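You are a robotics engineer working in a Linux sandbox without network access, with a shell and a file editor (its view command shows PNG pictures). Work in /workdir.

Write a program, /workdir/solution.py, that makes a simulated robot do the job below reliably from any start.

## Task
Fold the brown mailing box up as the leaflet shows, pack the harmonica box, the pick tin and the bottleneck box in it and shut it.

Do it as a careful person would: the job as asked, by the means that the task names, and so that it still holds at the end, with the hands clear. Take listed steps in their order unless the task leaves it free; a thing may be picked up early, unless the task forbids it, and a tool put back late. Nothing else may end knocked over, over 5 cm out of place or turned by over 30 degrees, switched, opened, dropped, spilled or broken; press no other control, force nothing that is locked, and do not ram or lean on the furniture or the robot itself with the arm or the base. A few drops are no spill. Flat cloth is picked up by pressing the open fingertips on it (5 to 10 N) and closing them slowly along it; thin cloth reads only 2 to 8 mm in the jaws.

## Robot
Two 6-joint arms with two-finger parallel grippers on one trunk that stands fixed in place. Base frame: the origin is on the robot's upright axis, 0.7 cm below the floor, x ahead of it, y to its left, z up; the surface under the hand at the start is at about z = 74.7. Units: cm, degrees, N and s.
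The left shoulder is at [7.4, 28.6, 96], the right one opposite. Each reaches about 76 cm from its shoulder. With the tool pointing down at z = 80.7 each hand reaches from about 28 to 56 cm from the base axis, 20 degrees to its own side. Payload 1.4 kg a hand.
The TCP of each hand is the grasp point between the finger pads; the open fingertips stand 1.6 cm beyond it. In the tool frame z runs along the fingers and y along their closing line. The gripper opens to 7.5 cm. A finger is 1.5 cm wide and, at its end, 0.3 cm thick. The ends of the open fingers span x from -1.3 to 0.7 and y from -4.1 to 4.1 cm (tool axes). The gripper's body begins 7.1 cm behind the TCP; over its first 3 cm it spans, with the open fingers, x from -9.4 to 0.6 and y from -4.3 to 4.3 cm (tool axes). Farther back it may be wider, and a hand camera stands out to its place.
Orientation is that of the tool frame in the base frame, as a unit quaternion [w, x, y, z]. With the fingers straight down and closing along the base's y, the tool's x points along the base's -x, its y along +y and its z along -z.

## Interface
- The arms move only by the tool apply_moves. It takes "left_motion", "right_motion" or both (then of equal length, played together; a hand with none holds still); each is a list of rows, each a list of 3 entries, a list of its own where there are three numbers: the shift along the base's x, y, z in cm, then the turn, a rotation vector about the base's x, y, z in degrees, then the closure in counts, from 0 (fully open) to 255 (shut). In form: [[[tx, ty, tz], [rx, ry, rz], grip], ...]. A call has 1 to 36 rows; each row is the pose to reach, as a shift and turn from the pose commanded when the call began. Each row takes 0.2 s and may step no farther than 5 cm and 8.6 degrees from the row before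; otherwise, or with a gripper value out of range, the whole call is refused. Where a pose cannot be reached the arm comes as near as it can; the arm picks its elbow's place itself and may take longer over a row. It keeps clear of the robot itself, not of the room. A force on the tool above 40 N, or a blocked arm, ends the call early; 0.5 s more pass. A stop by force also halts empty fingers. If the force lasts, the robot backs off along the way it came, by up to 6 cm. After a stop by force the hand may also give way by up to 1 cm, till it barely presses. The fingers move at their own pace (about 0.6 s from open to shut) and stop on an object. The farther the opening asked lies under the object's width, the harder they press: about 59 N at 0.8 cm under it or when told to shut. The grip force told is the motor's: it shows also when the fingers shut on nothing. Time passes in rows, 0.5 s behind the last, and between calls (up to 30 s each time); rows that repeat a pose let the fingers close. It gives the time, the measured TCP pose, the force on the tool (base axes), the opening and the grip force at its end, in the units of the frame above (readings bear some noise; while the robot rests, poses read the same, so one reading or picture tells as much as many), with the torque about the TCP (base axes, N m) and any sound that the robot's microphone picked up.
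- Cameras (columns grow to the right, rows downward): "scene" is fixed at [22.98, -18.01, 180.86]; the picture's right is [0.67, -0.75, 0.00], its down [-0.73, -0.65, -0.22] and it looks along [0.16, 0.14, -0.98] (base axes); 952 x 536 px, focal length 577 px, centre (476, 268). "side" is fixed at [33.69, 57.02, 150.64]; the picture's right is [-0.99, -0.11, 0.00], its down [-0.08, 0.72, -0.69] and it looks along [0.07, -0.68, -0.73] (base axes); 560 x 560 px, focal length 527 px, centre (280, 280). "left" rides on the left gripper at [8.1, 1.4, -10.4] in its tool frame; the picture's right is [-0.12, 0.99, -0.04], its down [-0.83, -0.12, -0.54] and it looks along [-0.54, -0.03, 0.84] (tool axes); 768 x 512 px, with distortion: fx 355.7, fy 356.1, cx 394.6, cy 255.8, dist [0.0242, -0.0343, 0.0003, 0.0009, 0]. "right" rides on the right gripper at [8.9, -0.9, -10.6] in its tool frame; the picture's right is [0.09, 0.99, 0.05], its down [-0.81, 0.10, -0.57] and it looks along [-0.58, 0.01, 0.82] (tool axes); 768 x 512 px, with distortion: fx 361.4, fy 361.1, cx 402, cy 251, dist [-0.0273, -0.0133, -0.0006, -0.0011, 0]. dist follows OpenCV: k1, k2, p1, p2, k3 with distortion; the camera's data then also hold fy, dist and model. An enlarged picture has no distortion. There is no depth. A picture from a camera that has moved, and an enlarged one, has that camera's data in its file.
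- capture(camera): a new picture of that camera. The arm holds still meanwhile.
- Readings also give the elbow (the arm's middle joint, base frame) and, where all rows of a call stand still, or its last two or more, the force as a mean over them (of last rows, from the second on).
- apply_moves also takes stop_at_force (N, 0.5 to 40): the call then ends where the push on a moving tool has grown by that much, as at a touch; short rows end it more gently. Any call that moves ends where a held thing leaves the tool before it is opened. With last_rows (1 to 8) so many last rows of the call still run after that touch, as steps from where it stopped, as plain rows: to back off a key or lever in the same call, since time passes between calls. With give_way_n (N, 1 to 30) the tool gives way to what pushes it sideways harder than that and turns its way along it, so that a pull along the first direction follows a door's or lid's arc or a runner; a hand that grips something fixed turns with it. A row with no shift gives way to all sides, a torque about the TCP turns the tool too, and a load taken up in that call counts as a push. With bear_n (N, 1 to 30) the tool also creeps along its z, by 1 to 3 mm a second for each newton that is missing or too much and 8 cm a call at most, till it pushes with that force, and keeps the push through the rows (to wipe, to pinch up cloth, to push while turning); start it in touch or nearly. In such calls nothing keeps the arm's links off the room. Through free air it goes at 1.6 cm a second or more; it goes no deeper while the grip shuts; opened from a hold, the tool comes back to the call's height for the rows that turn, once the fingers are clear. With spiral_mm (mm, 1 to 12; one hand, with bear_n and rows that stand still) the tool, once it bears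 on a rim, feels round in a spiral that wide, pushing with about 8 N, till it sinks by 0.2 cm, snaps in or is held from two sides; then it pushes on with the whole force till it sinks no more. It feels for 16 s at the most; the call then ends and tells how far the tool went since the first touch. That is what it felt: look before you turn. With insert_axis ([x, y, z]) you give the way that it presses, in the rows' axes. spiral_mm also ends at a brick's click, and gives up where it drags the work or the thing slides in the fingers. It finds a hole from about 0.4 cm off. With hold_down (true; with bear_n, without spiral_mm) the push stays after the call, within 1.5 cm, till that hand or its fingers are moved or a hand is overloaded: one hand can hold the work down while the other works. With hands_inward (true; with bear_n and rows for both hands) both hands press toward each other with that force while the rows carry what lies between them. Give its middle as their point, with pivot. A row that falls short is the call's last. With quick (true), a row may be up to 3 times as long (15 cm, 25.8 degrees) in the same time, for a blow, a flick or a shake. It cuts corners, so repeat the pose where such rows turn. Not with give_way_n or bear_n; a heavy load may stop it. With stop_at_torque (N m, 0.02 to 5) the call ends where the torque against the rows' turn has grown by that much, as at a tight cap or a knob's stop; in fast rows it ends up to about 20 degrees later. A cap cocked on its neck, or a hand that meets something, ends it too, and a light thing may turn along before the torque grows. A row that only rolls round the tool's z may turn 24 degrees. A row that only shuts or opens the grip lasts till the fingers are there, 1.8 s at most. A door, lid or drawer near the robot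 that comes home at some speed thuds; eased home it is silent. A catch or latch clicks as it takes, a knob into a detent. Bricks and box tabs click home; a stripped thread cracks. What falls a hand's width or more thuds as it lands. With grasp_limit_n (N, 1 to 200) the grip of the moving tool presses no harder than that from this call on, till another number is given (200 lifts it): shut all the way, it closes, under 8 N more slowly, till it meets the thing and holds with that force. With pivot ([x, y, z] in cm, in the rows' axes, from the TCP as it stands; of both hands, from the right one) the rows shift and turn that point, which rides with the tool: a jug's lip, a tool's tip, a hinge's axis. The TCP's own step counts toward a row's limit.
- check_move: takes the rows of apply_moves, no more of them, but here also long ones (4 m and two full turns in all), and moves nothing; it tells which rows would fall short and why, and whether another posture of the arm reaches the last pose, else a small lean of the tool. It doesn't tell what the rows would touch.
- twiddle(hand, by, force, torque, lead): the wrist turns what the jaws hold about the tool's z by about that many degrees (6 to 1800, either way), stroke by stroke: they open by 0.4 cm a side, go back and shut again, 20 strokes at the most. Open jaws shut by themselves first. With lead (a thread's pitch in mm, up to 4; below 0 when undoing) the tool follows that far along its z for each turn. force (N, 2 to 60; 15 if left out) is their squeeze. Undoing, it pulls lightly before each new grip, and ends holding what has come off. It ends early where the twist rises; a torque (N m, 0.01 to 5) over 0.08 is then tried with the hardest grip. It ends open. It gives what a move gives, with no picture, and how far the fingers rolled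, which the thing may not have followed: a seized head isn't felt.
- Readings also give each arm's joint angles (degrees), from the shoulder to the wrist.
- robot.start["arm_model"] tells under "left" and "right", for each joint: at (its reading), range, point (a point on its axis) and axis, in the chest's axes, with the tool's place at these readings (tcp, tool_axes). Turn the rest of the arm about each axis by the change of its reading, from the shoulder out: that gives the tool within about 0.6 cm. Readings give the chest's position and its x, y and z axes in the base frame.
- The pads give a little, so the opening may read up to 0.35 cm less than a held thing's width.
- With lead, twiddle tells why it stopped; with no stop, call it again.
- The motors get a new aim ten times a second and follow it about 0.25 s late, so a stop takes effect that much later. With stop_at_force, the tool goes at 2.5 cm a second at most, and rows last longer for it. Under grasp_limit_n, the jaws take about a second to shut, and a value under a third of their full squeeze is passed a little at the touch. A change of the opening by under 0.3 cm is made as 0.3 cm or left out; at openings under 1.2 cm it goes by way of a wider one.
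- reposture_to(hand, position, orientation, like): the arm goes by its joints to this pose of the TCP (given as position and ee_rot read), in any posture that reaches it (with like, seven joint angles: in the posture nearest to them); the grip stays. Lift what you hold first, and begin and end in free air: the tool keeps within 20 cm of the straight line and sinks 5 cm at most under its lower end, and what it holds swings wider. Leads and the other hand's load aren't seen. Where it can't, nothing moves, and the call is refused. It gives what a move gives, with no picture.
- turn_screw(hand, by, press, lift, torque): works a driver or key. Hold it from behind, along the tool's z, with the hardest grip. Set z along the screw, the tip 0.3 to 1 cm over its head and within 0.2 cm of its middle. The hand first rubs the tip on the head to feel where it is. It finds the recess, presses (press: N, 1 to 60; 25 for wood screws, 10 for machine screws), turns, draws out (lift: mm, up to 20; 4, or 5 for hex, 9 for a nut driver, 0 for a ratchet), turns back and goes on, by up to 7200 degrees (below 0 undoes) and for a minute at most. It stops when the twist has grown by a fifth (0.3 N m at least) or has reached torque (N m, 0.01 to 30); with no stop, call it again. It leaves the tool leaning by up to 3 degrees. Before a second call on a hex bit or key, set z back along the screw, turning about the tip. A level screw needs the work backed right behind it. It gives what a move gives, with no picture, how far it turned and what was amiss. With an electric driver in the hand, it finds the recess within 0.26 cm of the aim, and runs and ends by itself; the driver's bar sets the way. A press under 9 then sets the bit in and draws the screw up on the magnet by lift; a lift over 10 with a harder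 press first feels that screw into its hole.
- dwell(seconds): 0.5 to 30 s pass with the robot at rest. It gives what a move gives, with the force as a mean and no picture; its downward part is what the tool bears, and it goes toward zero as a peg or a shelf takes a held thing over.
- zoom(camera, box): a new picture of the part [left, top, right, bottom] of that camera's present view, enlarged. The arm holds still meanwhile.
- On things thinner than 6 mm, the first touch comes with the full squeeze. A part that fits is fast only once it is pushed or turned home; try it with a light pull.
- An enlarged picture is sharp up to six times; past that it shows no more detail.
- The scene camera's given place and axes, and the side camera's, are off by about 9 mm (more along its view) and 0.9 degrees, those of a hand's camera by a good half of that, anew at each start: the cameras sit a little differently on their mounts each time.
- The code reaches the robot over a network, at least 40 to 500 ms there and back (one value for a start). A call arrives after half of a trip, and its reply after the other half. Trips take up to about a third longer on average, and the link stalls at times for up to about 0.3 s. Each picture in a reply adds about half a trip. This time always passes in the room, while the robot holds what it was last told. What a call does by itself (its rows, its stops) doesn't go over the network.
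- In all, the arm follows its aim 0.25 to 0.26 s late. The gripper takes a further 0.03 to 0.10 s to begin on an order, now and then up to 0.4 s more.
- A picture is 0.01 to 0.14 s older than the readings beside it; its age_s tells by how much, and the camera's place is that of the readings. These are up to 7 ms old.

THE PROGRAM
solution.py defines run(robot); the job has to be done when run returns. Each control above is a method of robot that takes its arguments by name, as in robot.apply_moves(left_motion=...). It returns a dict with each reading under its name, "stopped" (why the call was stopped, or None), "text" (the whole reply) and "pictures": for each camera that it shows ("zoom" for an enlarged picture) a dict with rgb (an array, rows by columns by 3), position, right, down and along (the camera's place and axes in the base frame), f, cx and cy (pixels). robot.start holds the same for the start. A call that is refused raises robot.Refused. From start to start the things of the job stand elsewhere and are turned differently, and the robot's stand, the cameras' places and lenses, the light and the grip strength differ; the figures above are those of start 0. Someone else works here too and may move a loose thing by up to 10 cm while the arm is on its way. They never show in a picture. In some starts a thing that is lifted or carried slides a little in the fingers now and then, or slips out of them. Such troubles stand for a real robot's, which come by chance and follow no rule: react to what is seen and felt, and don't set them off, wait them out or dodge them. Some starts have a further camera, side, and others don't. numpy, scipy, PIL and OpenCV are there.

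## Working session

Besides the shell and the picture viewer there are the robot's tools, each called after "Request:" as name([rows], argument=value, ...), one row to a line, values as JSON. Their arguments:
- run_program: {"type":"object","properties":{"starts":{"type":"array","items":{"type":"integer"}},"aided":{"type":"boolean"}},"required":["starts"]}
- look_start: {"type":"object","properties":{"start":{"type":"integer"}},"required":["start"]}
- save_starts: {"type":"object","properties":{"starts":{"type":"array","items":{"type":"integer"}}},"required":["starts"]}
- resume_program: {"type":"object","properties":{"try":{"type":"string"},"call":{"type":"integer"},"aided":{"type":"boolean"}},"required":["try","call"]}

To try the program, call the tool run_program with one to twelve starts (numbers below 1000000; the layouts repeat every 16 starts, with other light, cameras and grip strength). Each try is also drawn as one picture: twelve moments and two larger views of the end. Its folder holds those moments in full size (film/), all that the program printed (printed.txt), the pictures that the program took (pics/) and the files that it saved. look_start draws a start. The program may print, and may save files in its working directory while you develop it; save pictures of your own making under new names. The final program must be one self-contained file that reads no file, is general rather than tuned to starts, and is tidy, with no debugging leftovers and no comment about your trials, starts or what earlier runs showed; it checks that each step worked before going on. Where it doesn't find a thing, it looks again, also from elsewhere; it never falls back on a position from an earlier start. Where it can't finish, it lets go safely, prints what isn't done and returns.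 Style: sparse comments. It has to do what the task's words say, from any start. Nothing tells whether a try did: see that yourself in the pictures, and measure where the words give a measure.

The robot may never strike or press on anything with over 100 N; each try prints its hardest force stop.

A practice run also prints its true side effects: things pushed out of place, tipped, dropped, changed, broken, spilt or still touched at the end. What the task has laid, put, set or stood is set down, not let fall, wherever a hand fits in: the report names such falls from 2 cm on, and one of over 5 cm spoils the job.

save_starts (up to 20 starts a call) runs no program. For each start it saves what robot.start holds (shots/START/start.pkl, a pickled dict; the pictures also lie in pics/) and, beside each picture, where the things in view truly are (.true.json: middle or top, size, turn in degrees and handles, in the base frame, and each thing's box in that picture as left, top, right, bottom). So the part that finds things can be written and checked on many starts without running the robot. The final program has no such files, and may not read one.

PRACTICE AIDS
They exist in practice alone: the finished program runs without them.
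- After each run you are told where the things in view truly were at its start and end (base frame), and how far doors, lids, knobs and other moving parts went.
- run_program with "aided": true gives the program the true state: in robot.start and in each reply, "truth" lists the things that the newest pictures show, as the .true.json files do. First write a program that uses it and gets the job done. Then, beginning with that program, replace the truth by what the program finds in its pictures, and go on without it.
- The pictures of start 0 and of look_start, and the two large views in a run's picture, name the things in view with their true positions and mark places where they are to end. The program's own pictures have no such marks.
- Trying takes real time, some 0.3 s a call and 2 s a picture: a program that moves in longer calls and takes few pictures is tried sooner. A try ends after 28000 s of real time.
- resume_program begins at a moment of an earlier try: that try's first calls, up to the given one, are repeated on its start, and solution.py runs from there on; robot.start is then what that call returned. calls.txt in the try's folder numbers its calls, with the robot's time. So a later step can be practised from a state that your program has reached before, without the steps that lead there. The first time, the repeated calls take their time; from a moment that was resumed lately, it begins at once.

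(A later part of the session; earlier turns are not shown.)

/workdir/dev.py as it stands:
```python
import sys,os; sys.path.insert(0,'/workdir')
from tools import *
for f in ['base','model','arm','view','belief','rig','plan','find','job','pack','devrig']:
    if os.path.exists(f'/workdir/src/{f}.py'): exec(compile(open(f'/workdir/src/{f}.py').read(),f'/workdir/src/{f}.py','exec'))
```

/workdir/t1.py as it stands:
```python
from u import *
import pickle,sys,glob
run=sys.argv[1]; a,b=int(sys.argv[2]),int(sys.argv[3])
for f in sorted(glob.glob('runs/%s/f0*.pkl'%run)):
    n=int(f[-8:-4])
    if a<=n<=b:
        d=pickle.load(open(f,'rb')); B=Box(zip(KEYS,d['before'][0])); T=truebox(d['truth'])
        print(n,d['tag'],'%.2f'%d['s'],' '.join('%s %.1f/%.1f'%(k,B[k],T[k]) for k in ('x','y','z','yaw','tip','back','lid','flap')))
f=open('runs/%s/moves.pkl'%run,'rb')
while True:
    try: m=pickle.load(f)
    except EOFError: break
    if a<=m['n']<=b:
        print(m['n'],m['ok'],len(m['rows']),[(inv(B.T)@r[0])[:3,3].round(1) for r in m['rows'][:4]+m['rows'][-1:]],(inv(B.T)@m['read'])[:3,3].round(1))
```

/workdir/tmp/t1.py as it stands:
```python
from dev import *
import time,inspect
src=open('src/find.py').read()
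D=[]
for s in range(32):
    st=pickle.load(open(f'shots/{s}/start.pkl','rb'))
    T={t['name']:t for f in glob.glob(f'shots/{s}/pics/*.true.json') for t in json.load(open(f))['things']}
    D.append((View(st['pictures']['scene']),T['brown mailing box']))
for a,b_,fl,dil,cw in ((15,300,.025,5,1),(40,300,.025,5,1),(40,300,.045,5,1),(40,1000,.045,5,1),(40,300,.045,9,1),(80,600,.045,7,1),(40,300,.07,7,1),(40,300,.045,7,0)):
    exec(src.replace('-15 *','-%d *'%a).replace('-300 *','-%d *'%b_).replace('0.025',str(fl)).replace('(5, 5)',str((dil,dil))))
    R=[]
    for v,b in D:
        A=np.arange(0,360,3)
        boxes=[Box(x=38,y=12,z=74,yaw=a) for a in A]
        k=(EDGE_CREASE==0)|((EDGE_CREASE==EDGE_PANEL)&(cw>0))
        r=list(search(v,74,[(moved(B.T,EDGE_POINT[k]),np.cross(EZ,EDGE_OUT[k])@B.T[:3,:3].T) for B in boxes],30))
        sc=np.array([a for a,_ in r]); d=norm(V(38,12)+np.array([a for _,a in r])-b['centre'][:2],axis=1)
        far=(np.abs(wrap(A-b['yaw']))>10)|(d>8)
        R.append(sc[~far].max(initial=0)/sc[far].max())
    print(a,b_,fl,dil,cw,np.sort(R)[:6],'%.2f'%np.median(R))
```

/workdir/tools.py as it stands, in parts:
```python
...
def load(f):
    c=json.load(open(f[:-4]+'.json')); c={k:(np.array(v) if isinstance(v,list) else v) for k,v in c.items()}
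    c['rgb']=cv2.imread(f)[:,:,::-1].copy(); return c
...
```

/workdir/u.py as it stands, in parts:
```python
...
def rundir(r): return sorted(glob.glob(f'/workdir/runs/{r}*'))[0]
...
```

```bash
cd /workdir && cat > t2.py <<'E'
from u import *
import pickle,sys,glob
for run in sys.argv[1:]:
  f=open('%s/moves.pkl'%rundir(run),'rb'); prev={}
  print(run)
  while True:
    try: m=pickle.load(f)
    except EOFError: break
    d=(m['read']-m['sent'])[:3,3]
    free=not m['rows'][-1][2].any() and m['read'][2,3]>84
    if free:
        p=prev.get(m['side'])
        if p is not None and norm(d-p[1])>1.6: print('  ',m['side'],p[0],p[1].round(1),'->',m['n'],m['tag'],d.round(1))
        prev[m['side']]=(m['n'],d)
E
./py t2.py 083_start2 083_start13 083_start10 083_start3 083_start1 083_start6 083_start0 083_start9; grep -n '!!' runs/083_start2/log.txt | cut -c1-250
```

```text
083_start2
   -1 202 [-0.2 -0.5  0.1] -> 253 lift_back [2.3 2.1 3.4]
083_start13
   -1 190 [ 0.1 -0.2 -0.1] -> 241 lift_back [2.  1.9 2.8]
083_start10
083_start3
083_start1
083_start6
   -1 207 [-0.  -0.2 -0.3] -> 253 roll_front [3.  2.2 2.6]
083_start0
083_start9
25:   !! [235] roll_front stopped in row 1 (left hand): the held thing left the tool; the commanded pose is now the measured one
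26:   !! [241] roll_front heard: click, click
```

```bash
cd /workdir && cat src/arm.py
```

```text
# ---------------------------------------------------------------- the arms
# A hand's place is always that of the middle between its fingertips.

TIP = V(-0.25, 0, 1.6)
WRIST = V(-4.4, 0, -16.67) - TIP
UPPER_ARM, FOREARM, WRIST_LINK, ELBOW_KINK = 26.4, 25.23, 7.4, 13.76
FULL_OPENING = 7.5
JOINT_STIFFNESS = V(80, 80, 80, 10, 10, 10)
NO_PUSH = np.zeros(6)


def force(f, lever=(0, 0, 0)):
    return np.r_[f, np.cross(lever, f)]


def nudged(T, shift):
    return pose(T[:3, 3] + shift[3:], from_rotvec(shift[:3]) @ T[:3, :3])


def between(T, goal):
    return np.r_[rotvec((goal @ inv(T))[:3, :3]), (goal - T)[:3, 3]]


def hand_pose(side, q):
    q = np.moveaxis(q, -1, 0)[..., None]
    out, n = EX * cosd(q[0]) + EY * sind(q[0]), EY * cosd(q[0]) - EX * sind(q[0])
    upper, fore, d = (out * sind(a) + EZ * cosd(a) for a in (q[1], q[1] + q[2] - ELBOW_KINK, q[1] + q[2] + q[3]))
    z, x0 = d * cosd(q[4]) - n * sind(q[4]), np.cross(n, d)
    x = x0 * cosd(q[5]) + np.cross(z, x0) * sind(q[5])
    R = np.stack([x, np.cross(z, x), z], -1)
    return pose(V(6, 30 * side, 96) + 2 * out + UPPER_ARM * upper + FOREARM * fore + WRIST_LINK * d - R @ WRIST, R)


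class Posture:
    """The joints of an arm whose hand has the pose `T`, which may be a stack of poses."""

    def __init__(self, side, T):
        root, (tip, R) = V(6, 30 * side, 96), split(T)
        wrist, z = tip + R @ WRIST, R[..., 2]
        out = unit((wrist - root) * [1, 1, 0])
        n = np.cross(EZ, out)
        d = unit(z - n * dot(z, n)[..., None])
        shoulder, knuckle = root + 2 * out, wrist - WRIST_LINK * d
        r, h = dot(knuckle - shoulder, out), (knuckle - shoulder)[..., 2]
        self.stretch = np.hypot(r, h)
        c = np.clip((self.stretch ** 2 - UPPER_ARM ** 2 - FOREARM ** 2) / (2 * UPPER_ARM * FOREARM), -1, 1)
        q2 = atand(r, h) - atand(FOREARM * np.sqrt(1 - c * c), UPPER_ARM + FOREARM * c)
        q3 = np.degrees(np.arccos(c)) + ELBOW_KINK
        q4 = wrap(atand(dot(d, out), d[..., 2]) - q2 - q3)
        q5 = -np.degrees(np.arcsin(dot(z, n)))
        x0 = np.cross(n, d)
        q6 = atand(dot(np.cross(x0, R[..., 0]), z), dot(x0, R[..., 0]))
        self.q = np.stack([atand(out[..., 1], out[..., 0]), q2, q3, q4, q5, q6], -1)
        elbow = shoulder + UPPER_ARM * (out * sind(q2)[..., None] + EZ * cosd(q2)[..., None])
        self.side, self.T, self.tip, self.R, self.down = side, T, tip, R, d
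        self.points, self.axes = [root, shoulder, elbow, knuckle, wrist, wrist], [EZ, n, n, n, x0, z]

    def margin(self, zeros=0):
        """Degrees left to the nearest end of a joint."""
        q = np.abs(self.q - zeros)
        return np.min([(50.6 - self.stretch) * 5, 170 - q[..., 2], 87 - q[..., 3], 84 - q[..., 4], 117 - q[..., 5]], 0)

    def links(self):
        """The arm above the hand as (end, end, radius)."""
        _, shoulder, elbow, knuckle, wrist, _ = self.points
        return [(shoulder, elbow, 4.5), (elbow, knuckle, 4.0), (knuckle, wrist, 3.8), (wrist, wrist - 7 * self.axes[4], 3.4)]

    def joint_effects(self):
        return np.array([np.r_[a, np.radians(np.cross(a, self.tip - p))] for a, p in zip(self.axes, self.points)]).T

    def torques(self, push):
        """The joints' torques for a push, given as force (N) and moment (N cm) about the fingertips."""
        return np.stack([dot(a, np.cross(self.tip - p, push[:3]) + push[3:]) for a, p in zip(self.axes, self.points)], -1) / 100

    def pushing(self, push):
        """The pose to ask for so that the soft joints give that push at this one."""
        return hand_pose(self.side, self.q + np.degrees(self.torques(push) / JOINT_STIFFNESS))

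    def error_terms(self, push=NO_PUSH):
        """How the hand's true place depends on the joints' zeros, their sag, their play and the arm's seat."""
        _, shoulder, elbow, knuckle, wrist, _ = self.points
        masses = [(1.3, (shoulder + elbow) / 2), (0.9, (elbow + knuckle) / 2),
                  (0.45, knuckle + 5 * self.down - 5 * self.axes[4]), (0.35, wrist + 3 * self.axes[5]),
                  (0.7, self.tip + self.R @ V(-3.95, 0, -9.1))]
        load = V(0, *[0.098 * sum(m * (c - self.points[j]) for m, c in masses[j - 1:]) @ np.cross(self.axes[j], EZ)
                      for j in range(1, 6)]) - self.torques(push)
        J = self.joint_effects()
        return np.hstack([J, (J * load)[:, 1:5], (J * np.tanh(load / V(1, 1, 1, 0.1, 0.05, 1)))[:, 3:5], np.eye(6)])


ARM_ERROR = np.r_[np.zeros(6), 0.03, 0.04, 0.25, 0.25, 0.22, 0.05, np.zeros(6)]
ARM_DOUBT = np.r_[0.6, 0.8, 0.6, 2.0, 1.8, 1.8, 0.03, 0.04, 0.1, 0.1, 0.08, 0.05, [0.15] * 3, [0.15] * 3]
JOINT_SCATTER = V(0.14, 0.04, 0.07, 0.12, 0.12, 0.25)


def block(xs, ys, zs):
    return list(itertools.product(xs, ys, zs))


def hand_pieces(opening, camera):
    """The hand as convex pieces, in tool axes from the fingertips: four of the fingers, then body and camera."""
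    pieces = []
    for s in (1, -1):
        def ys(thickness):
            return s * opening / 2, s * (opening / 2 + thickness)
        middle = block((-5.0, 0.75), ys(1.5), [-4.9])
        pieces += [block((-0.55, 0.55), ys(0.25), [0]) + middle,
                   middle + block([-9.15], ys(2.2), [-6.3]) + block((-9.15, 0.85), ys(2.5), [-8.2])]
    wide = max(4.3, opening / 2 + 2.5)
    pieces += [block((-9.15, 0.85), (-wide, wide), (-8.0, -10.8)), block((-9.0, -1.2), (-3, 3), (-10.8, -16)),
               np.array(block((-1.5, 1.5), (-1.3, 1.3), (-1.6, 1.4))) + camera + V(0.5, 0, -0.6),
               np.array(block((-9.5, 0), (-0.7, 0.7), (-1.2, 0))) + camera]
    return [np.array(p, float) for p in pieces]


def hand_balls(opening, camera):
    """The hand as balls (x, y, z, radius), which are the more generous the farther they are from the fingertips."""
    balls = []
    for depth in (0.25, 0.9, 1.6, 2.4, 3.3, 4.4, 5.7, 7.2):
        r = np.interp(depth, [0, 4.9, 8.2], [0.13, 0.75, 1.25])
        xs = np.linspace(np.interp(depth, [0, 4.9, 6.3], [-0.55, -5.0, -9.15]) + r, 0.65 - r, 3 + (depth > 5))
        balls += [(*c, r) for c in block(xs, (-opening / 2 - r, opening / 2 + r), [-depth])]
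    wide = max(4.3, opening / 2 + 2.5) - 1.5
    balls += [(*c, 1.6) for c in block((-7.7, -4.2, -0.7), np.linspace(-wide, wide, 4), [-9.4])]
    balls += [(-5, 0, -13, 3.7), (*(camera + V(0.5, 0, -0.7)), 1.9)] + [(*(camera - V(x, 0, 0.6)), 0.9) for x in (2.5, 5)]
    balls = np.array(balls)
    balls[:, 3] += 0.06 * norm(balls[:, :3] * [1, 0, 1], axis=1)
    return balls


class Arm:
    holding = None

    def __init__(self, name, start):
        self.name, self.side = name, 1 if name == 'left' else -1
        self.error = ARM_ERROR
        self.read(start)
        self.wanted = self.sent = self.reading
        self.wanted_opening, self.push, self.astray = self.opening, NO_PUSH, False
        self.camera = (inv(self.reading) @ V(*start['pictures'][name]['position'], 1))[:3]

    def read(self, reply):
        w, x, y, z = reply[self.name + '_ee_rot']
        self.reading = pose(reply[self.name + '_position'], Rotation.from_quat([x, y, z, w]).as_matrix()) @ pose(TIP)
        self.force = V(*reply.get(self.name + '_mean force', reply[self.name + '_contact_force']))
        self.opening = reply[self.name + '_grip_width']

    def shift(self, T, push):
        return Posture(self.side, T).error_terms(push) @ self.error

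    def truly(self, T):
        return nudged(T, self.shift(T, self.push))

    def as_read(self, T, push):
        return nudged(T, -self.shift(nudged(T, -self.shift(T, push)), push))

    @property
    def pose(self):
        return self.truly(self.reading)

    @property
    def tip(self):
        return self.pose[:3, 3]

    @property
    def aim(self):
        return self.truly(self.wanted)

    def bulk(self, posture):
        """The whole arm as a few large balls: their middles and radii."""
        hand = np.array([(0, 0, -1, 1.5), (-2, 0, -5, 3.5), (-4, 0, -10, 5), (*self.camera, 2)])
        links = [(a + (b - a) * u, r) for (a, b, r), n in zip(posture.links(), (3, 5, 1, 2)) for u in np.linspace(1, 0, n, False)]
        middles = np.concatenate([moved(posture.T, hand[:, :3]), np.stack([c for c, _ in links], -2)], -2)
        return middles, np.r_[hand[:, 3], [r for _, r in links]]

    def ease(self, T):
        """How well poses keep from the joints' ends, the robot's shelf and its shoulders: 1 is ample, 0 is not at all."""
        posture = Posture(self.side, T)
        hand = moved(T, np.array([(-1.9, 0, -2.7), (-3.8, 0, -7.2), self.camera]))
        P = np.concatenate([hand, np.stack(posture.points[3:5], -2)], -2)
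        shelf = norm(np.maximum(np.abs(P - V(0, 0, 81.7)) - V(14, 41, 0.8), 0), axis=-1)
        seats = norm(np.maximum(np.abs(np.abs(P) - V(6, 30, 91.4)) - V(0, 0, 6.4), 0), axis=-1) - 3.5
        body = (np.minimum(shelf, seats) - V(8.4, 10.5, 5.8, 9, 7)).min(-1)
        return np.minimum((posture.margin(self.error[:6]) - 2) / 10, body / 3)
```

```bash
cd /workdir && ./py t1.py 083_start10 330 346 | cut -c1-250; ./ll 083_start10 356 443 200 | awk -F'|' '{print $1,$3}' | awk '{printf "%s;", $0} NR%8==0{print ""}' | sed -E 's/F\[[^]]*\] //g' | cut -c1-330; python3 tools.py -r 083_start10 -n '328<=n<=346' -c 4 -H 380
```

```text
331 stand_up FL 0.62 x 38.2/38.3 y 5.4/5.2 z 74.5/74.3 yaw 176.8/176.0 tip 46.5/47.0 back 43.5/47.2 lid 3.5/-0.0 flap 20.4/55.6
333 break_crease W- 0.79 x 38.1/38.3 y 5.7/5.2 z 74.5/74.3 yaw 176.8/176.0 tip 47.0/47.0 back 44.5/47.2 lid 3.1/-0.0 flap 55.9/55.6
343 break_crease W- 0.86 x 38.1/38.3 y 5.7/5.2 z 74.5/74.3 yaw 176.9/176.0 tip 47.0/47.0 back 44.5/47.1 lid 2.9/-0.1 flap 55.9/55.5
345 break_crease W- 0.82 x 38.1/38.3 y 5.6/5.2 z 74.5/74.3 yaw 177.1/176.0 tip 46.8/47.0 back 44.1/47.1 lid 2.9/-0.1 flap 55.5/55.5
332 True 15 [array([-0.2, 32.5,  7.1]), array([-0.8, 31.7,  7.2]), array([-1.4, 31. ,  7.2]), array([-2.1, 30.2,  7.2]), array([-9.9, 25.1,  1.6])] [-9.9 25.1  1.9]
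334 True 1 [array([-9.9, 25. ,  1.3]), array([-9.9, 25. ,  1.3])] [-10.   25.    1.7]
335 True 1 [array([-9.8, 25.1,  1.2]), array([-9.8, 25.1,  1.2])] [-9.9 25.1  1.6]
336 True 9 [array([-9.8, 25.1,  0.6]), array([-9.8, 25.1,  0. ]), array([-9.8, 25.1, -0. ]), array([-9.7, 25.1, -0.1]), array([-9.5, 25.2, -0.4])] [-9.5 25.5 -0.5]
337 True 2 [array([-9.7, 25.2, -0.4]), array([-9.7, 25.2, -0.4]), array([-9.7, 25.2, -0.4])] [-9.8 25.3 -0.6]
338 True 10 [array([-9.9, 25.3, -0.2]), array([-9.8, 25.3, -0. ]), array([-9.6, 25.4,  0.2]), array([-9.4, 25.4,  0.3]), array([-8.9, 25.4,  0.6])] [-8.1 25.5 -0.4]
339 True 7 [array([-9. , 25.4,  0.7]), array([-9.1, 25.3,  0.8]), array([-9.2, 25.3,  0.9]), array([-9.3, 25.3,  1. ]), array([-9.7, 25.2,  1.3])] [-10.5  25.3   1.9]
340 True 1 [array([-8.8, 25.1,  2.6]), array([-8.8, 25.1,  2.6])] [-8.9 25.3  2.5]
344 True 8 [array([-8.8, 25.1,  6.4]), array([-9.6, 24.6,  6. ]), array([-10.1,  24.2,   5.6]), array([-10.4,  23.8,   5.5]), array([-10. ,  23.3,   1.5])] [-10.1  23.2   1.7]
346 True 1 [array([-9.9, 23.4,  1.2]), array([-9.9, 23.4,  1.2])] [-10.2  23.3   1.6]
[356]    R[-10.3 24.3 2.0] w6.6;[358]    R[-10.1 24.3 1.8] w6.6;[359]    R[-9.9 24.6 0.1] w6.5;[360]    R[-10.9 24.4 0.1] w4.5;[361]    R[-9.9 24.5 0.8] w3.3;[362]    R[-11.6 24.4 2.3] w7.5;[363]    R[-9.5 24.5 2.5] w7.5;[367]    R[-10.3 24.3 1.8] w6.5;
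[369]    R[-10.0 24.4 1.7] w6.5;[370]    R[-10.2 24.4 0.3] w6.4;[371]    R[-10.9 24.3 0.1] w5.0;[372]    R[-10.2 24.4 1.1] w3.3;[373]    R[-11.5 24.3 2.4] w7.5;[374]    R[-9.4 24.5 2.7] w7.5;[378]    R[-10.3 22.7 1.9] w6.6;[380]    R[-9.9 22.5 1.7] w6.6;
[381]    R[-10.0 22.9 0.0] w6.5;[382]    R[-10.4 22.9 0.0] w5.6;[383]    R[-8.8 22.9 0.7] w3.2;[384]    R[-10.6 22.8 2.4] w7.5;[385]    R[-8.9 23.1 2.9] w7.5;[389]    R[-10.2 24.4 2.0] w6.6;[391]    R[-10.2 24.4 1.8] w6.6;[392]    R[-10.1 24.5 0.2] w6.5;
[393]    R[-10.9 24.5 0.1] w4.8;[394]    R[-9.5 24.5 0.7] w3.1;[395]    R[-11.3 24.4 2.4] w7.5;[396]    R[-9.4 24.4 2.6] w7.5;[400]    R[-10.2 24.3 2.1] w6.6;[402]    R[-10.2 24.3 1.8] w6.6;[403]    R[-10.0 24.6 0.2] w6.5;[404]    R[-11.0 24.4 0.1] w4.6;
[405]    R[-9.8 24.5 0.7] w3.1;[406]    R[-11.6 24.4 2.4] w7.5;[407]    R[-9.5 24.6 2.7] w7.5;[411]    R[-10.2 24.3 2.1] w6.6;[413]    R[-10.2 24.4 1.8] w6.6;[414]    R[-10.0 24.6 0.2] w6.5;[415]    R[-11.0 24.5 0.1] w4.5;[416]    R[-10.3 24.5 1.0] w3.3;
[417]    R[-11.8 24.5 2.4] w7.5;[418]    R[-9.6 24.8 2.6] w7.5;[422]    R[-10.3 24.4 2.1] w6.6;[424]    R[-10.0 24.5 1.7] w6.6;[425]    R[-10.0 24.7 0.1] w6.5;[426]    R[-10.3 24.6 0.0] w5.4;[427]    R[-8.7 24.5 0.7] w3.1;[428]    R[-10.3 24.5 2.4] w7.5;
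[429]    R[-8.9 24.8 3.1] w7.5;[433]    R[-10.2 24.4 2.1] w6.6;[435]    R[-10.2 24.3 1.8] w6.6;[436]    R[-9.9 24.7 0.1] w6.5;[437]    R[-10.7 24.5 0.1] w5.2;[438]    R[-9.4 24.5 0.8] w3.3;[439]    R[-11.1 24.4 2.4] w7.5;[440]    R[-9.5 24.5 2.8] w7.5;
/workdir/runs/083_start10 8
```

View /workdir/tmp/v.png

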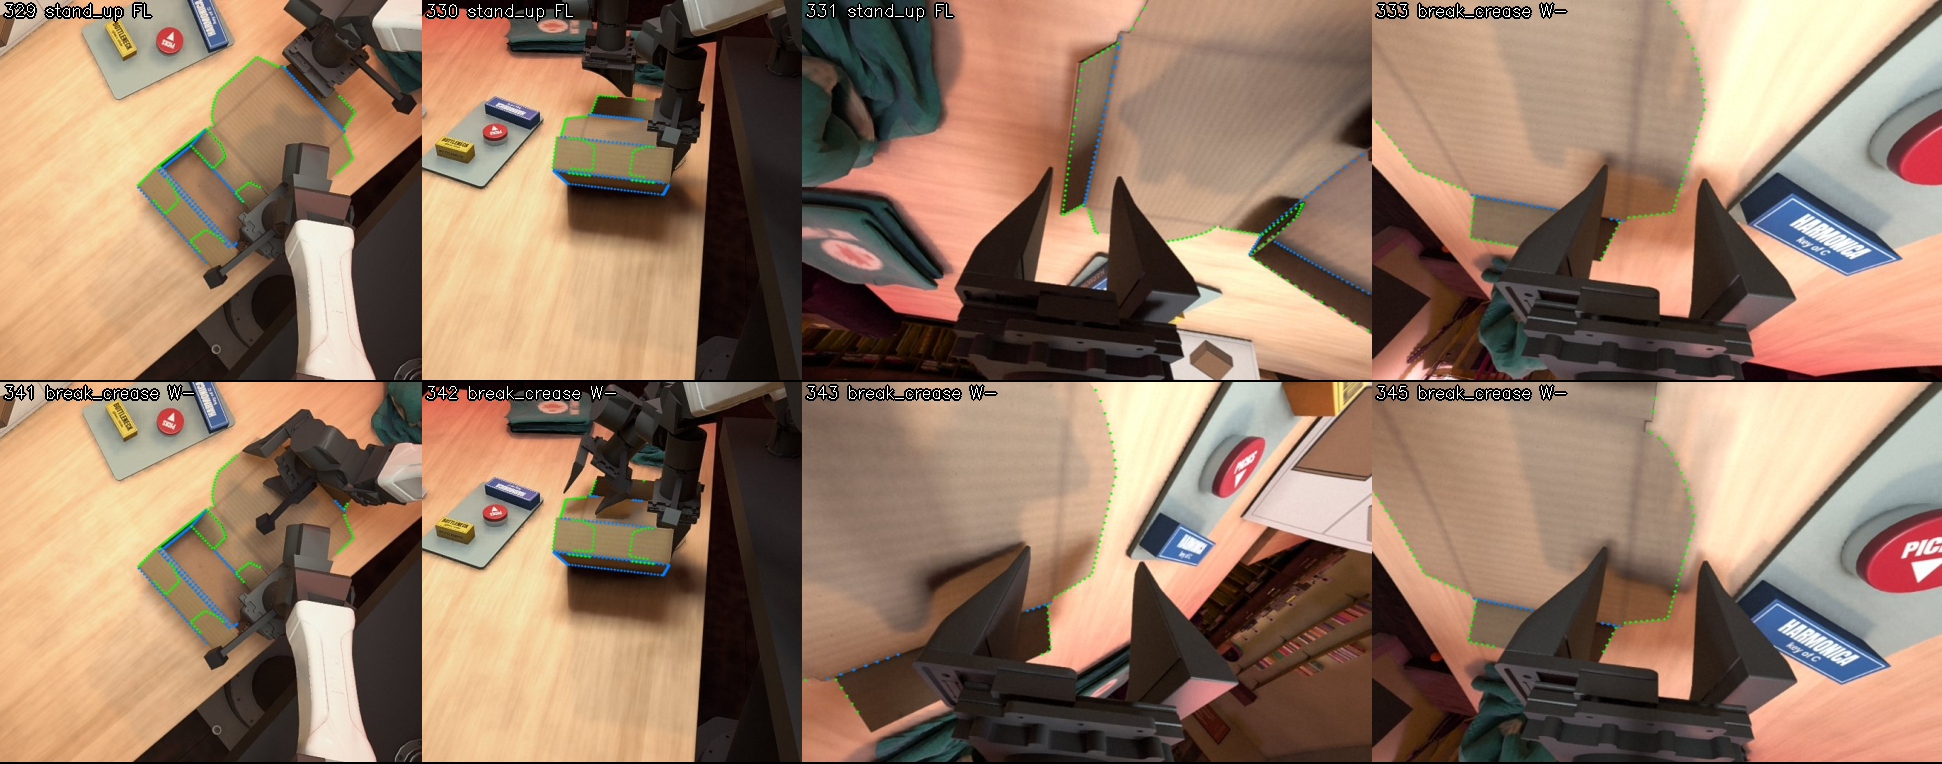

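```bash
cd /workdir && ./lg 083_start1 170 'bc S'; ./lg 083_start6 170 lift_front
```

```text
runs/083_start1
runs/083_start6
[221] lift_front: S-=82 F=24
   !! [246] roll_front stopped in row 4 (right hand): the force on the tool passed its limit at 40 N 
   MISHAP roll_front the left hand was stopped
   !! [253] roll_front right hand  row 27 (row 27: joint 4 at its end (1 is at the shoulder); short by 1.6 cm and 4.0 degrees)
[255] roll_front: S-=88 S+=88 FE-=90 FE+=90 F=90 T=70 I=108
   !! [258] press_home right hand  row 2 (row 2: joint 4 at its end (1 is at the shoulder); short by 1.4 cm and 3.0 degrees)
[266] press_home: 
   !! [268] press_home right hand  row 1 (row 1: joint 4 at its end (1 is at the shoulder); short by 1.1 cm and 3.0 degrees)
[276] press_home: 
   !! [278] press_home right hand  row 2 (row 2: joint 4 at its end (1 is at the shoulder); short by 0.8 cm and 2.0 degrees)
[287] press_home: 
[296] press_home: 
TROUBLE roll_front Trouble('the tabs have not clicked')
```

```bash
cd /workdir && ./lg 083_start0 170 lift_back; ./lg 083_start9 170 'MARK fold_wings'
```

```text
runs/083_start0
   set lift_back 0.46 left
[252] lift_back:
[260] lift_back: B=21
[271] raise_back: B=37
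[277] lay_lid: box 33.5 2.5 173 tilt47 B=48
[288] bc FL: FL=19
[302] stand_up FL: FL=55
[313] bc W-: W-=16
[327] stand_up W-: W-=65
[332] lay_lid: box 33.0 2.3 173 tilt1 B=34
[336] carry 38,6,174: box 37.3 5.6 173 tilt1
[340] lay_lid: box 37.4 5.6 173 tilt47 B=47
[353] overbend W-: W-=95
[358] lay_lid: box 37.4 5.5 173 B=34
[362] carry 42,9,173: box 41.5 8.6 173
[366] lay_lid: box 41.5 8.6 173 tilt47 B=47
[377] bc W+: W+=15
[392] stand_up W+: W+=65
[404] overbend W+: W+=90
[409] lay_lid: box 41.5 8.7 173 tilt1 B=34
[413] carry 40,6,174: box 40.6 5.8 173 tilt2
[418] fold_wings:
   [422] spot harm sc+si [ 47.  -36.9  75.5] err [ 0.8  0.4 -0.1] +1 
   [424] spot pick sc+si [ 48.2 -28.4  75.5] err [ 0.7  0.4 -0.1]  
   [426] spot bott sc+si [ 54.5 -24.6  75.5] err [ 0.7  0.5 -0.1] +1 
   [429] spot harm ri+sc [ 46.9 -36.9  75.5] err [ 0.7  0.4 -0.1] +1 
[438] pack harm:
[446] pack harm:
   [449] spot harm sc+si+ri [40.2  1.9 74.9] err [ 0.6  0.4 -0.1] +0 
   [452] spot pick ri+sc [ 48.1 -28.5  75.5] err [ 0.6  0.3 -0.1]  
[461] pack pick:
[469] pack pick:
   [472] spot pick sc+si+ri [37.   8.9 74.9] err [ 0.5  0.3 -0.1]  
[484] carry 40,6,174:
[495] carry 40,6,175:
[506] carry 38,6,175: box 38.1 5.8 175
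   [510] spot bott ri+sc [ 53.5 -27.7  75.5] err [ 0.5  0.4 -0.1] -1 
   MISHAP pack bott the bottleneck box has moved
[515] pack bott: 
   [518] spot bott ri+sc [ 53.5 -27.7  75.5] err [ 0.5  0.4 -0.1] +2 
[527] pack bott:
[536] pack bott:
   [539] spot bott sc+si+ri [41.8  8.3 74.9] err [ 0.7  0.4 -0.1] +2 
[547] shut:
   [570] shut sc+si+ri 0.55
[570] shut: B=84 L=68 FL=44(81)
   set shut 0.00 None
TROUBLE shut Trouble('no hand reaches')
runs/083_start9
   [425] spot harm sc [67.5 12.9 75.9] err [-0.2 -0.7  0.1] -1 
   [426] spot pick sc [67.6  6.9 75.9] err [-0.3 -0.6  0.1]  
   [427] spot bott sc [64.8 -1.2 75.9] err [-0.4 -0.6  0.1] +1 
   [430] spot bott le+sc [64.7 -1.1 75.9] err [-0.5 -0.5  0.1] +1 
   [436] spot bott sc+le [64.6 -1.1 75.9] err [-0.6 -0.5  0.1] +3 
   [439] spot bott le+sc [64.6 -1.2 75.9] err [-0.6 -0.6  0.1] +1 
   [446] spot bott sc+le LOST
   [449] spot bott sc+le [63.9  2.6 75.9] err [ 1.2 -0.7  0.1] -4 TILT90
[459] carry 44,6,-183: box 44.3 6.1 177
   [462] spot bott le+sc [64.1  2.2 75.9] err [ 1.4 -1.1  0.1] -8 TILT90
[470] pack bott:
[477] pack bott:
   [479] spot bott sc+le LOST
   [482] spot bott sc+le LOST
   [485] spot bott sc+le LOST
   [488] spot bott sc+le LOST
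   [491] spot bott sc+le LOST
   [494] spot bott sc+le LOST
   [497] spot bott sc+le LOST
TROUBLE pack bott Trouble('the bottleneck box is not to be seen')
```

```bash
cd /workdir && ./lg 083_start1 170 | tail -n +5; ./ll 083_start6 221 252 170
```

```text
   [38] spot harm sc+si [59.4  7.3 74.5] err [-0.6  0.3  0.4] +0 
   [40] spot bott sc+si [51.3 -8.8 74.5] err [-0.9  0.5  0.4] +2 
[53] bc S-: box 27.0 15.4 173 S-=15
[67] stand_up S-: S-=65
[78] carry 36,6,174: box 36.5 5.8 173 
[92] overbend S-: S-=84
[104] carry 38,6,165: box 38.8 5.5 165 
[116] bc S+: S+=13
[131] stand_up S+: S+=63
[144] overbend S+: S+=80
[161] FE+: FE+=78
[174] FE-: FE-=78
[187] carry 44,12,146: box 43.9 11.4 145 
[203] BE+: BE+=89
[217] carry 34,6,176: box 35.5 5.7 175 
[232] BE-: BE-=89
[249] lift_front: F=22
[254] roll_front: 
[285] roll_front: S-=66(98) S+=64(94) FE-=97(91) FE+=97(91) F=93 T=12 I=2
[292] press_home: box 35.1 3.5 174 S-=68(98) S+=64(91) FE-=84(91) FE+=84 F=74(93)
   MISHAP press_home the box has moved
[298] press_home: F=60
[303] press_home: S-=68(98) S+=64(90) FE-=84(91) F=60(93)
[310] press_home: S-=68(98) S+=64(91) F=42(90)
[315] press_home: S-=68(98) S+=64(93) F=42(90)
[322] press_home: S-=68(98) S+=64(91) FE-=84(89) F=40(90)
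   [327] press_home sc+si+le 0.51
[327] press_home: S-=68(97) S+=64(91) FE-=84(89) F=40(91)
[334] press_home: S-=68(98) S+=64(91) FE-=84(91) F=39(94)
TROUBLE press_home Trouble('the tabs have not clicked')
[222]  | L[1.4 -22.2 5.9] F[-3 -2 -1] w0.0
[224]  | L[1.4 -22.2 6.0] F[-1 -0 1] w0.0 | R[-0.0 7.9 4.3] F[3 2 0] w0.0
[225]  | L[1.4 -22.2 6.0] F[-1 -1 1] w0.0
[226]  | L[1.5 -22.2 5.6] F[-1 -0 1] w0.0
[227]  | L[1.4 -19.6 2.9] F[-0 -1 1] w0.0
[228] S-=79 S+=80 FE-=89 FE+=89 F=86 T=6 I=5 | L[1.6 -9.1 9.2] F[7 -3 -1] w0.0
[229] FE-=103 FE+=104 F=92 T=15 I=13 | L[1.6 -7.7 8.7] F[3 -4 1] w1.2
[230] FE-=105 FE+=106 T=19 | L[1.6 -7.7 8.6] F[1 -3 2] w1.8
[231] T=26 | L[1.6 -7.6 8.2] F[-0 -3 4] w2.5
[232] FE-=100 FE+=101 T=42 | L[1.6 -7.4 7.4] F[1 0 5] w3.1
[233] S-=82 S+=82 T=56 | L[1.5 -7.5 6.5] F[1 -0 6] w3.5
[234] S-=87 S+=87 FE-=95 FE+=95 F=87 T=77 I=16 | L[1.5 -7.7 5.4] F[4 -2 5] w3.6
[235] S-=89 S+=89 FE-=89 FE+=89 F=81 T=89 | L[1.4 -8.3 5.1] F[-5 6 9] w3.6
[236] F=78 T=92 | L[1.4 -8.5 5.0] F[-2 5 16] w3.6
[237]  | L[1.6 -8.2 5.0] F[2 -4 10] w3.6
[238] F=82 I=12 | L[1.5 -8.4 5.0] F[-5 2 4] w2.9
[239] F=85 T=90 I=25 | L[1.6 -8.3 4.3] F[2 -1 10] w3.6
[240] F=88 T=94 I=19 | L[1.6 -7.9 4.4] F[2 -3 4] w2.9
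[241] T=97 I=38 | L[1.5 -7.8 3.0] F[2 0 6] w3.2
[242] I=41 | L[1.5 -7.8 2.9] F[-1 1 4] w2.9
[243] I=51 | L[1.4 -7.8 1.9] F[-1 1 7] w2.9
[244] T=75 I=94 | L[1.4 -8.4 1.8] F[-0 -1 3] w1.5
[245] T=81 I=82 | L[1.4 -8.5 1.7] F[3 -1 -2] w2.0
[246] T=72 I=109 | L[1.4 -8.7 1.6] F[0 0 -0] w0.8
[247]  | L[1.4 -8.7 1.6] F[0 -0 -0] w0.8
[248] T=70 | L[1.4 -8.7 1.6] F[-0 0 -0] w3.4
[249]  | L[1.4 -9.0 7.2] F[0 -0 -3] w3.4
[250]  | L[1.4 -8.9 7.2] F[-1 -1 -2] w3.4 | R[-2.8 4.4 3.1] F[-0 0 -0] w0.0
[251]  | L[1.4 -8.9 7.2] F[1 0 -1] w3.4 | R[-2.8 6.3 8.6] F[2 1 -3] w0.0
[252]  | R[-2.9 6.3 8.6] F[-0 -1 -2] w0.0
```

```bash
cd /workdir && ./ll 083_start1 249 285 170; python3 tools.py -r 083_start1 -n '247<=n<=286' -c 4 -H 380
```

```text
[250]  | L[1.7 -22.7 4.9] F[-0 0 1] w0.0
[255]  | L[1.7 -22.6 5.1] F[0 1 1] w0.0 | R[-0.2 7.8 4.4] F[-1 -0 3] w0.0
[256]  | L[1.7 -22.6 5.1] F[-0 1 -1] w0.0
[257]  | L[1.6 -22.5 4.9] F[1 -0 1] w0.0
[258]  | L[1.3 -19.8 2.2] F[-4 -3 -1] w0.0
[259] S-=79 S+=76 FE-=88 FE+=88 F=85 T=6 I=5 | L[1.5 -9.3 9.0] F[3 -2 -1] w0.0
[260] FE-=105 FE+=101 F=93 T=12 I=9 | L[1.5 -8.0 8.8] F[1 -3 0] w1.2
[261] FE-=108 FE+=103 T=14 I=11 | L[1.5 -8.0 8.6] F[2 -3 3] w1.8
[262] FE-=110 FE+=105 T=18 I=13 | L[1.5 -7.9 8.4] F[2 -4 4] w2.4
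[263] FE-=112 T=24 | L[1.6 -8.5 7.4] F[1 -4 5] w3.0
[264] FE-=114 I=8 | L[1.7 -9.6 6.5] F[0 -2 10] w3.5
[265] FE-=111 FE+=105 T=16 I=2 | L[1.8 -10.4 5.8] F[-2 -3 6] w3.5
[266] FE-=105 FE+=101 T=17 I=6 | L[2.0 -11.0 4.4] F[-2 -2 3] w3.5
[267] FE-=100 FE+=98 T=20 | L[2.3 -11.4 3.3] F[-2 -0 1] w3.5
[268] S-=77 FE-=123 FE+=116 F=96 T=16 I=5 | L[2.3 -10.9 3.4] F[1 -8 -0] w3.5
[269] FE-=121 | L[2.4 -10.5 3.3] F[1 -7 3] w2.7
[270] S-=70 FE-=135 FE+=143 F=101 I=2 | L[2.1 -10.5 2.2] F[1 -5 9] w3.1
[271] S+=71 FE+=138 | L[2.1 -10.3 2.2] F[-0 -5 2] w2.8
[272] FE-=140 FE+=144 F=104 | L[2.1 -10.3 2.1] F[2 -6 7] w3.0
[273] FE-=138 FE+=140 | L[2.0 -10.1 2.1] F[-1 -5 3] w2.7
[274] FE-=143 FE+=144 | L[2.0 -10.2 1.9] F[1 -5 7] w3.0
[275] FE-=140 FE+=141 | L[1.9 -10.0 1.9] F[-2 -4 1] w2.7
[276] S+=65 FE-=146 FE+=146 | L[1.9 -10.1 1.8] F[-1 -3 6] w3.0
[277] FE-=116 FE+=116 F=99 T=18 I=6 | L[1.8 -9.4 1.4] F[2 -2 1] w0.0
[278] S+=63 FE-=123 FE+=122 F=101 T=12 I=2 | L[1.9 -9.9 1.9] F[-2 -0 -1] w2.0
[279] FE-=108 FE+=108 F=97 T=16 I=6 | L[1.7 -9.5 1.6] F[1 -2 3] w0.0
[280] FE-=122 FE+=120 F=101 T=12 I=1 | L[1.6 -9.8 1.9] F[-4 -0 -2] w2.0
[281]  | L[1.7 -10.0 2.2] F[-0 -2 -1] w2.5
[282] S-=66 FE-=97 FE+=97 F=93 | L[1.6 -9.8 6.2] F[-1 -1 -2] w2.5
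/workdir/runs/083_start1 10
```

View /workdir/tmp/v.png

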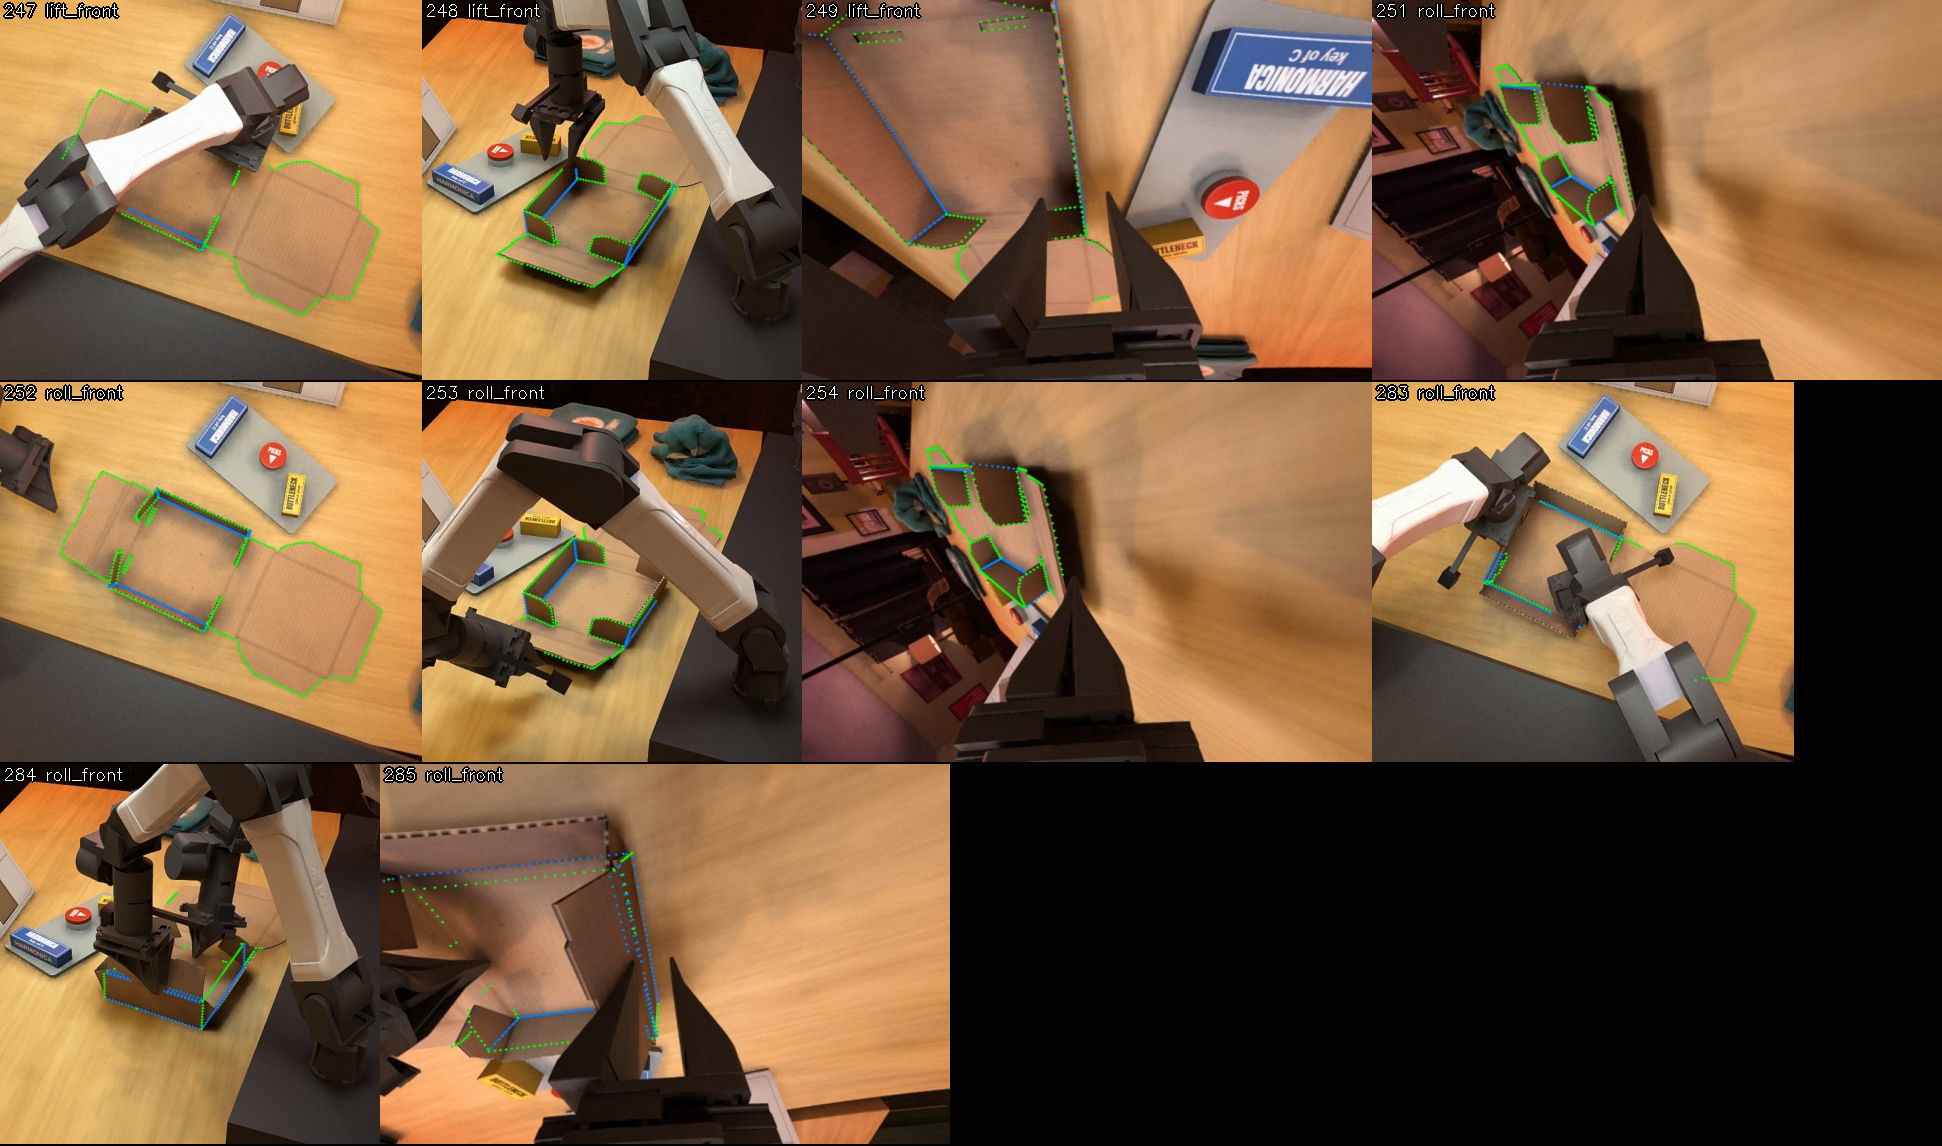

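```bash
cd /workdir && ./ll 083_start0 540 575 190; echo; ./lg 083_start5 150 'MARK pack_all'; ./lg 083_start12 150 'MARK pack_all'; n=$(grep 'MARK pack_all' runs/083_start5/log.txt | cut -d' ' -f3); ./ll 083_start5 $n 999 190
```

```text
[541]  | R[-0.2 30.7 12.1] F[-1 -0 3] w0.0
[542]  | L[0.1 -8.7 7.7] F[7 -2 0] w2.6 | R[-0.1 30.7 12.1] F[-1 -0 0] w0.0
[548]  | L[0.1 -8.8 7.7] F[1 -0 0] w2.6 | R[0.1 30.7 11.8] F[0 0 -0] w0.0
[549]  | L[0.1 -8.8 3.0] F[2 -1 1] w0.9 | R[0.1 30.6 11.8] F[0 -0 1] w0.0
[550] B=90 L=23 | L[0.1 -8.8 3.0] F[2 -1 0] w0.9 | R[-0.0 7.5 13.1] F[2 2 1] w5.6
[551]  | L[-0.1 -8.5 4.9] F[-5 0 0] w2.4 | R[-0.0 7.5 13.1] F[1 3 2] w5.6
[552] L=50 | L[-0.1 -8.4 4.8] F[1 0 0] w2.4 | R[-0.4 6.9 7.2] F[0 0 3] w7.5
[553]  | L[0.1 -14.9 6.6] F[5 1 0] w0.0 | R[-0.4 6.9 7.2] F[1 1 3] w7.5
[554] L=57 | L[-0.0 -15.1 6.6] F[-1 -0 0] w0.0 | R[-0.3 6.4 6.5] F[2 2 2] w7.5
[555] L=60 | L[-0.0 -15.1 6.6] F[-1 -1 -2] w0.0 | R[-0.4 6.2 6.1] F[-2 0 3] w7.5
[556] L=64 | L[-0.0 -15.0 6.6] F[-1 -0 -1] w0.0 | R[-0.1 6.3 5.7] F[-1 -1 4] w7.5
[557]  | L[-0.0 -9.2 13.2] F[-1 0 -0] w0.0 | R[-0.1 6.3 5.7] F[-0 0 1] w7.5
[558]  | L[-0.0 -9.2 13.3] F[-0 -0 0] w0.0 | R[-0.1 6.3 5.7] F[-1 0 2] w7.5
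[559] L=67 FL=60 | L[-0.0 -9.6 9.8] F[0 -0 2] w0.0 | R[-0.1 6.3 5.7] F[-0 0 2] w7.5
[560] B=85 L=71 FL=95 | L[-0.1 -7.3 9.2] F[-2 -1 2] w0.0 | R[-0.1 6.5 5.6] F[-2 0 2] w7.5
[561] FL=91 | L[-0.2 -7.4 6.1] F[-6 -1 -0] w0.0 | R[-0.1 6.5 5.6] F[-1 0 2] w7.5
[562] B=88 L=68 FL=94 | L[-0.2 -7.4 6.0] F[-1 -1 -1] w0.0 | R[-0.1 6.2 5.5] F[7 5 4] w7.5
[563] FL=56 | L[0.2 -12.0 7.5] F[-0 1 -1] w0.0 | R[-0.1 6.3 5.4] F[2 2 4] w7.5
[564] BE-=92 BE+=92 B=91 L=87 FL=30 | L[0.2 -12.0 7.5] F[-0 0 -1] w0.0 | R[-0.2 6.4 3.4] F[0 1 13] w7.5
[566] FL=42 | L[0.2 -12.0 7.5] F[0 0 -1] w0.0 | R[0.1 6.3 3.4] F[2 1 2] w7.5
[567] BE-=89 BE+=89 B=84 L=68 FL=44 | L[0.2 -12.0 7.5] F[1 -0 -1] w0.0 | R[-0.1 7.9 5.7] F[-5 -4 -2] w7.5
[571]  | L[0.2 -12.0 7.5] F[0 1 -1] w0.0 | R[-0.1 7.8 5.7] F[-1 -1 -0] w7.5
[572]  | L[0.3 -15.0 12.7] F[2 1 -1] w0.0 | R[-0.1 7.8 5.7] F[-1 -2 -1] w7.4
[573]  | L[0.2 -15.0 12.7] F[0 0 -1] w0.0 | R[-0.1 7.8 5.7] F[-1 -1 -0] w7.5
[574] B=58 L=56 | L[0.2 -15.0 12.7] F[0 1 -0] w0.0 | R[0.0 11.6 10.4] F[-2 -1 -2] w7.5
[575]  | R[0.0 11.6 10.4] F[-1 -1 -1] w7.5

runs/083_start5
[552] shut: B=88 L=94 FL=85
runs/083_start12
[528] shut: B=88 L=94 FL=85
[526]  | L[-0.0 30.5 11.8] F[4 2 -0] w0.0
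[527]  | L[-0.1 30.4 11.7] F[-3 -1 0] w0.0 | R[-0.7 -9.0 7.8] F[-1 0 3] w2.6
[530]  | L[0.0 30.7 11.7] F[-8 -3 0] w0.0 | R[-0.7 -8.9 7.8] F[0 -0 1] w2.6
[531]  | L[0.1 30.7 11.7] F[-1 -1 0] w0.0 | R[-0.8 -9.2 2.9] F[-1 -1 1] w0.9
[532] B=90 L=21 | L[0.1 7.7 13.2] F[0 0 1] w5.5 | R[-0.8 -9.2 2.9] F[-1 -1 -1] w0.9
[533]  | L[0.1 7.7 13.2] F[-0 0 1] w5.5 | R[-0.0 -8.8 4.5] F[0 -1 1] w2.4
[534] L=48 | L[0.5 7.1 7.4] F[2 1 3] w7.4 | R[-0.0 -8.8 4.5] F[-0 -0 1] w2.4
[535]  | L[0.5 7.1 7.4] F[-0 1 2] w7.4 | R[-0.1 -15.0 6.4] F[2 1 -2] w0.1
[536] L=57 | L[0.5 6.4 6.7] F[0 1 1] w7.4 | R[-0.1 -15.0 6.4] F[0 1 -2] w0.1
[537] L=62 | L[0.5 6.1 6.1] F[6 -1 0] w7.4 | R[-0.1 -15.0 6.4] F[1 1 -1] w0.1
[538] L=68 | L[-0.1 6.4 5.4] F[5 -1 1] w7.4 | R[-0.1 -15.0 6.4] F[0 -0 -1] w0.1
[539]  | L[-0.1 6.4 5.4] F[2 -1 1] w7.4 | R[0.0 -9.2 13.3] F[-1 -1 -0] w0.1
[540]  | L[-0.2 6.4 5.4] F[2 0 2] w7.4 | R[-0.0 -9.3 13.4] F[-0 0 -2] w0.1
[541]  | L[-0.2 6.4 5.4] F[1 1 2] w7.4 | R[-0.0 -9.2 13.6] F[-0 0 -3] w0.1
[542]  | L[-0.2 6.4 5.4] F[2 -0 1] w7.4 | R[0.1 -9.7 9.9] F[-1 0 2] w0.1
[543] B=86 L=74 FL=93 | L[-0.2 6.5 5.3] F[2 1 2] w7.4 | R[-0.0 -7.8 8.7] F[2 -4 -2] w0.0
[544] L=83 | L[-0.2 6.8 5.1] F[3 0 0] w7.4 | R[0.1 -7.8 5.8] F[-0 -3 2] w0.1
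[545] FL=92 | L[-0.1 6.8 4.5] F[-5 2 2] w7.4 | R[0.1 -7.8 5.8] F[-1 -1 1] w0.1
[546]  | L[-0.1 6.8 4.5] F[-2 2 1] w7.4 | R[0.1 -12.3 7.3] F[-0 -0 -2] w0.1
[547] L=94 FL=85 | L[0.1 6.7 3.2] F[0 1 13] w7.5 | R[0.1 -12.2 7.3] F[-0 0 -1] w0.1
[549]  | L[-0.2 6.7 3.2] F[-6 1 1] w7.4 | R[0.1 -12.2 7.3] F[-0 -0 -1] w0.1
[550]  | L[0.1 8.1 5.5] F[4 -2 -2] w7.4 | R[0.1 -12.2 7.3] F[-1 0 -2] w0.1
[554] :  | L[-0.0 7.6 5.5] F[2 -2 -0] w7.4 | R[0.1 -12.8 7.3] F[0 0 0] w0.1
[555] :  | L[-0.2 11.1 10.4] F[-5 0 -1] w7.4 | R[0.1 -12.8 7.3] F[0 -0 -2] w0.1
[556] :  | L[-0.2 11.1 10.4] F[0 0 -1] w7.4 | R[0.1 -12.8 7.3] F[-0 0 -1] w0.1
[557] :  | L[-0.2 11.1 10.4] F[-0 -0 0] w7.4 | R[-1.1 -15.7 12.3] F[0 1 -2] w0.1
[558] :  | R[-1.1 -15.7 12.3] F[0 0 0] w0.1
[559] : 
```

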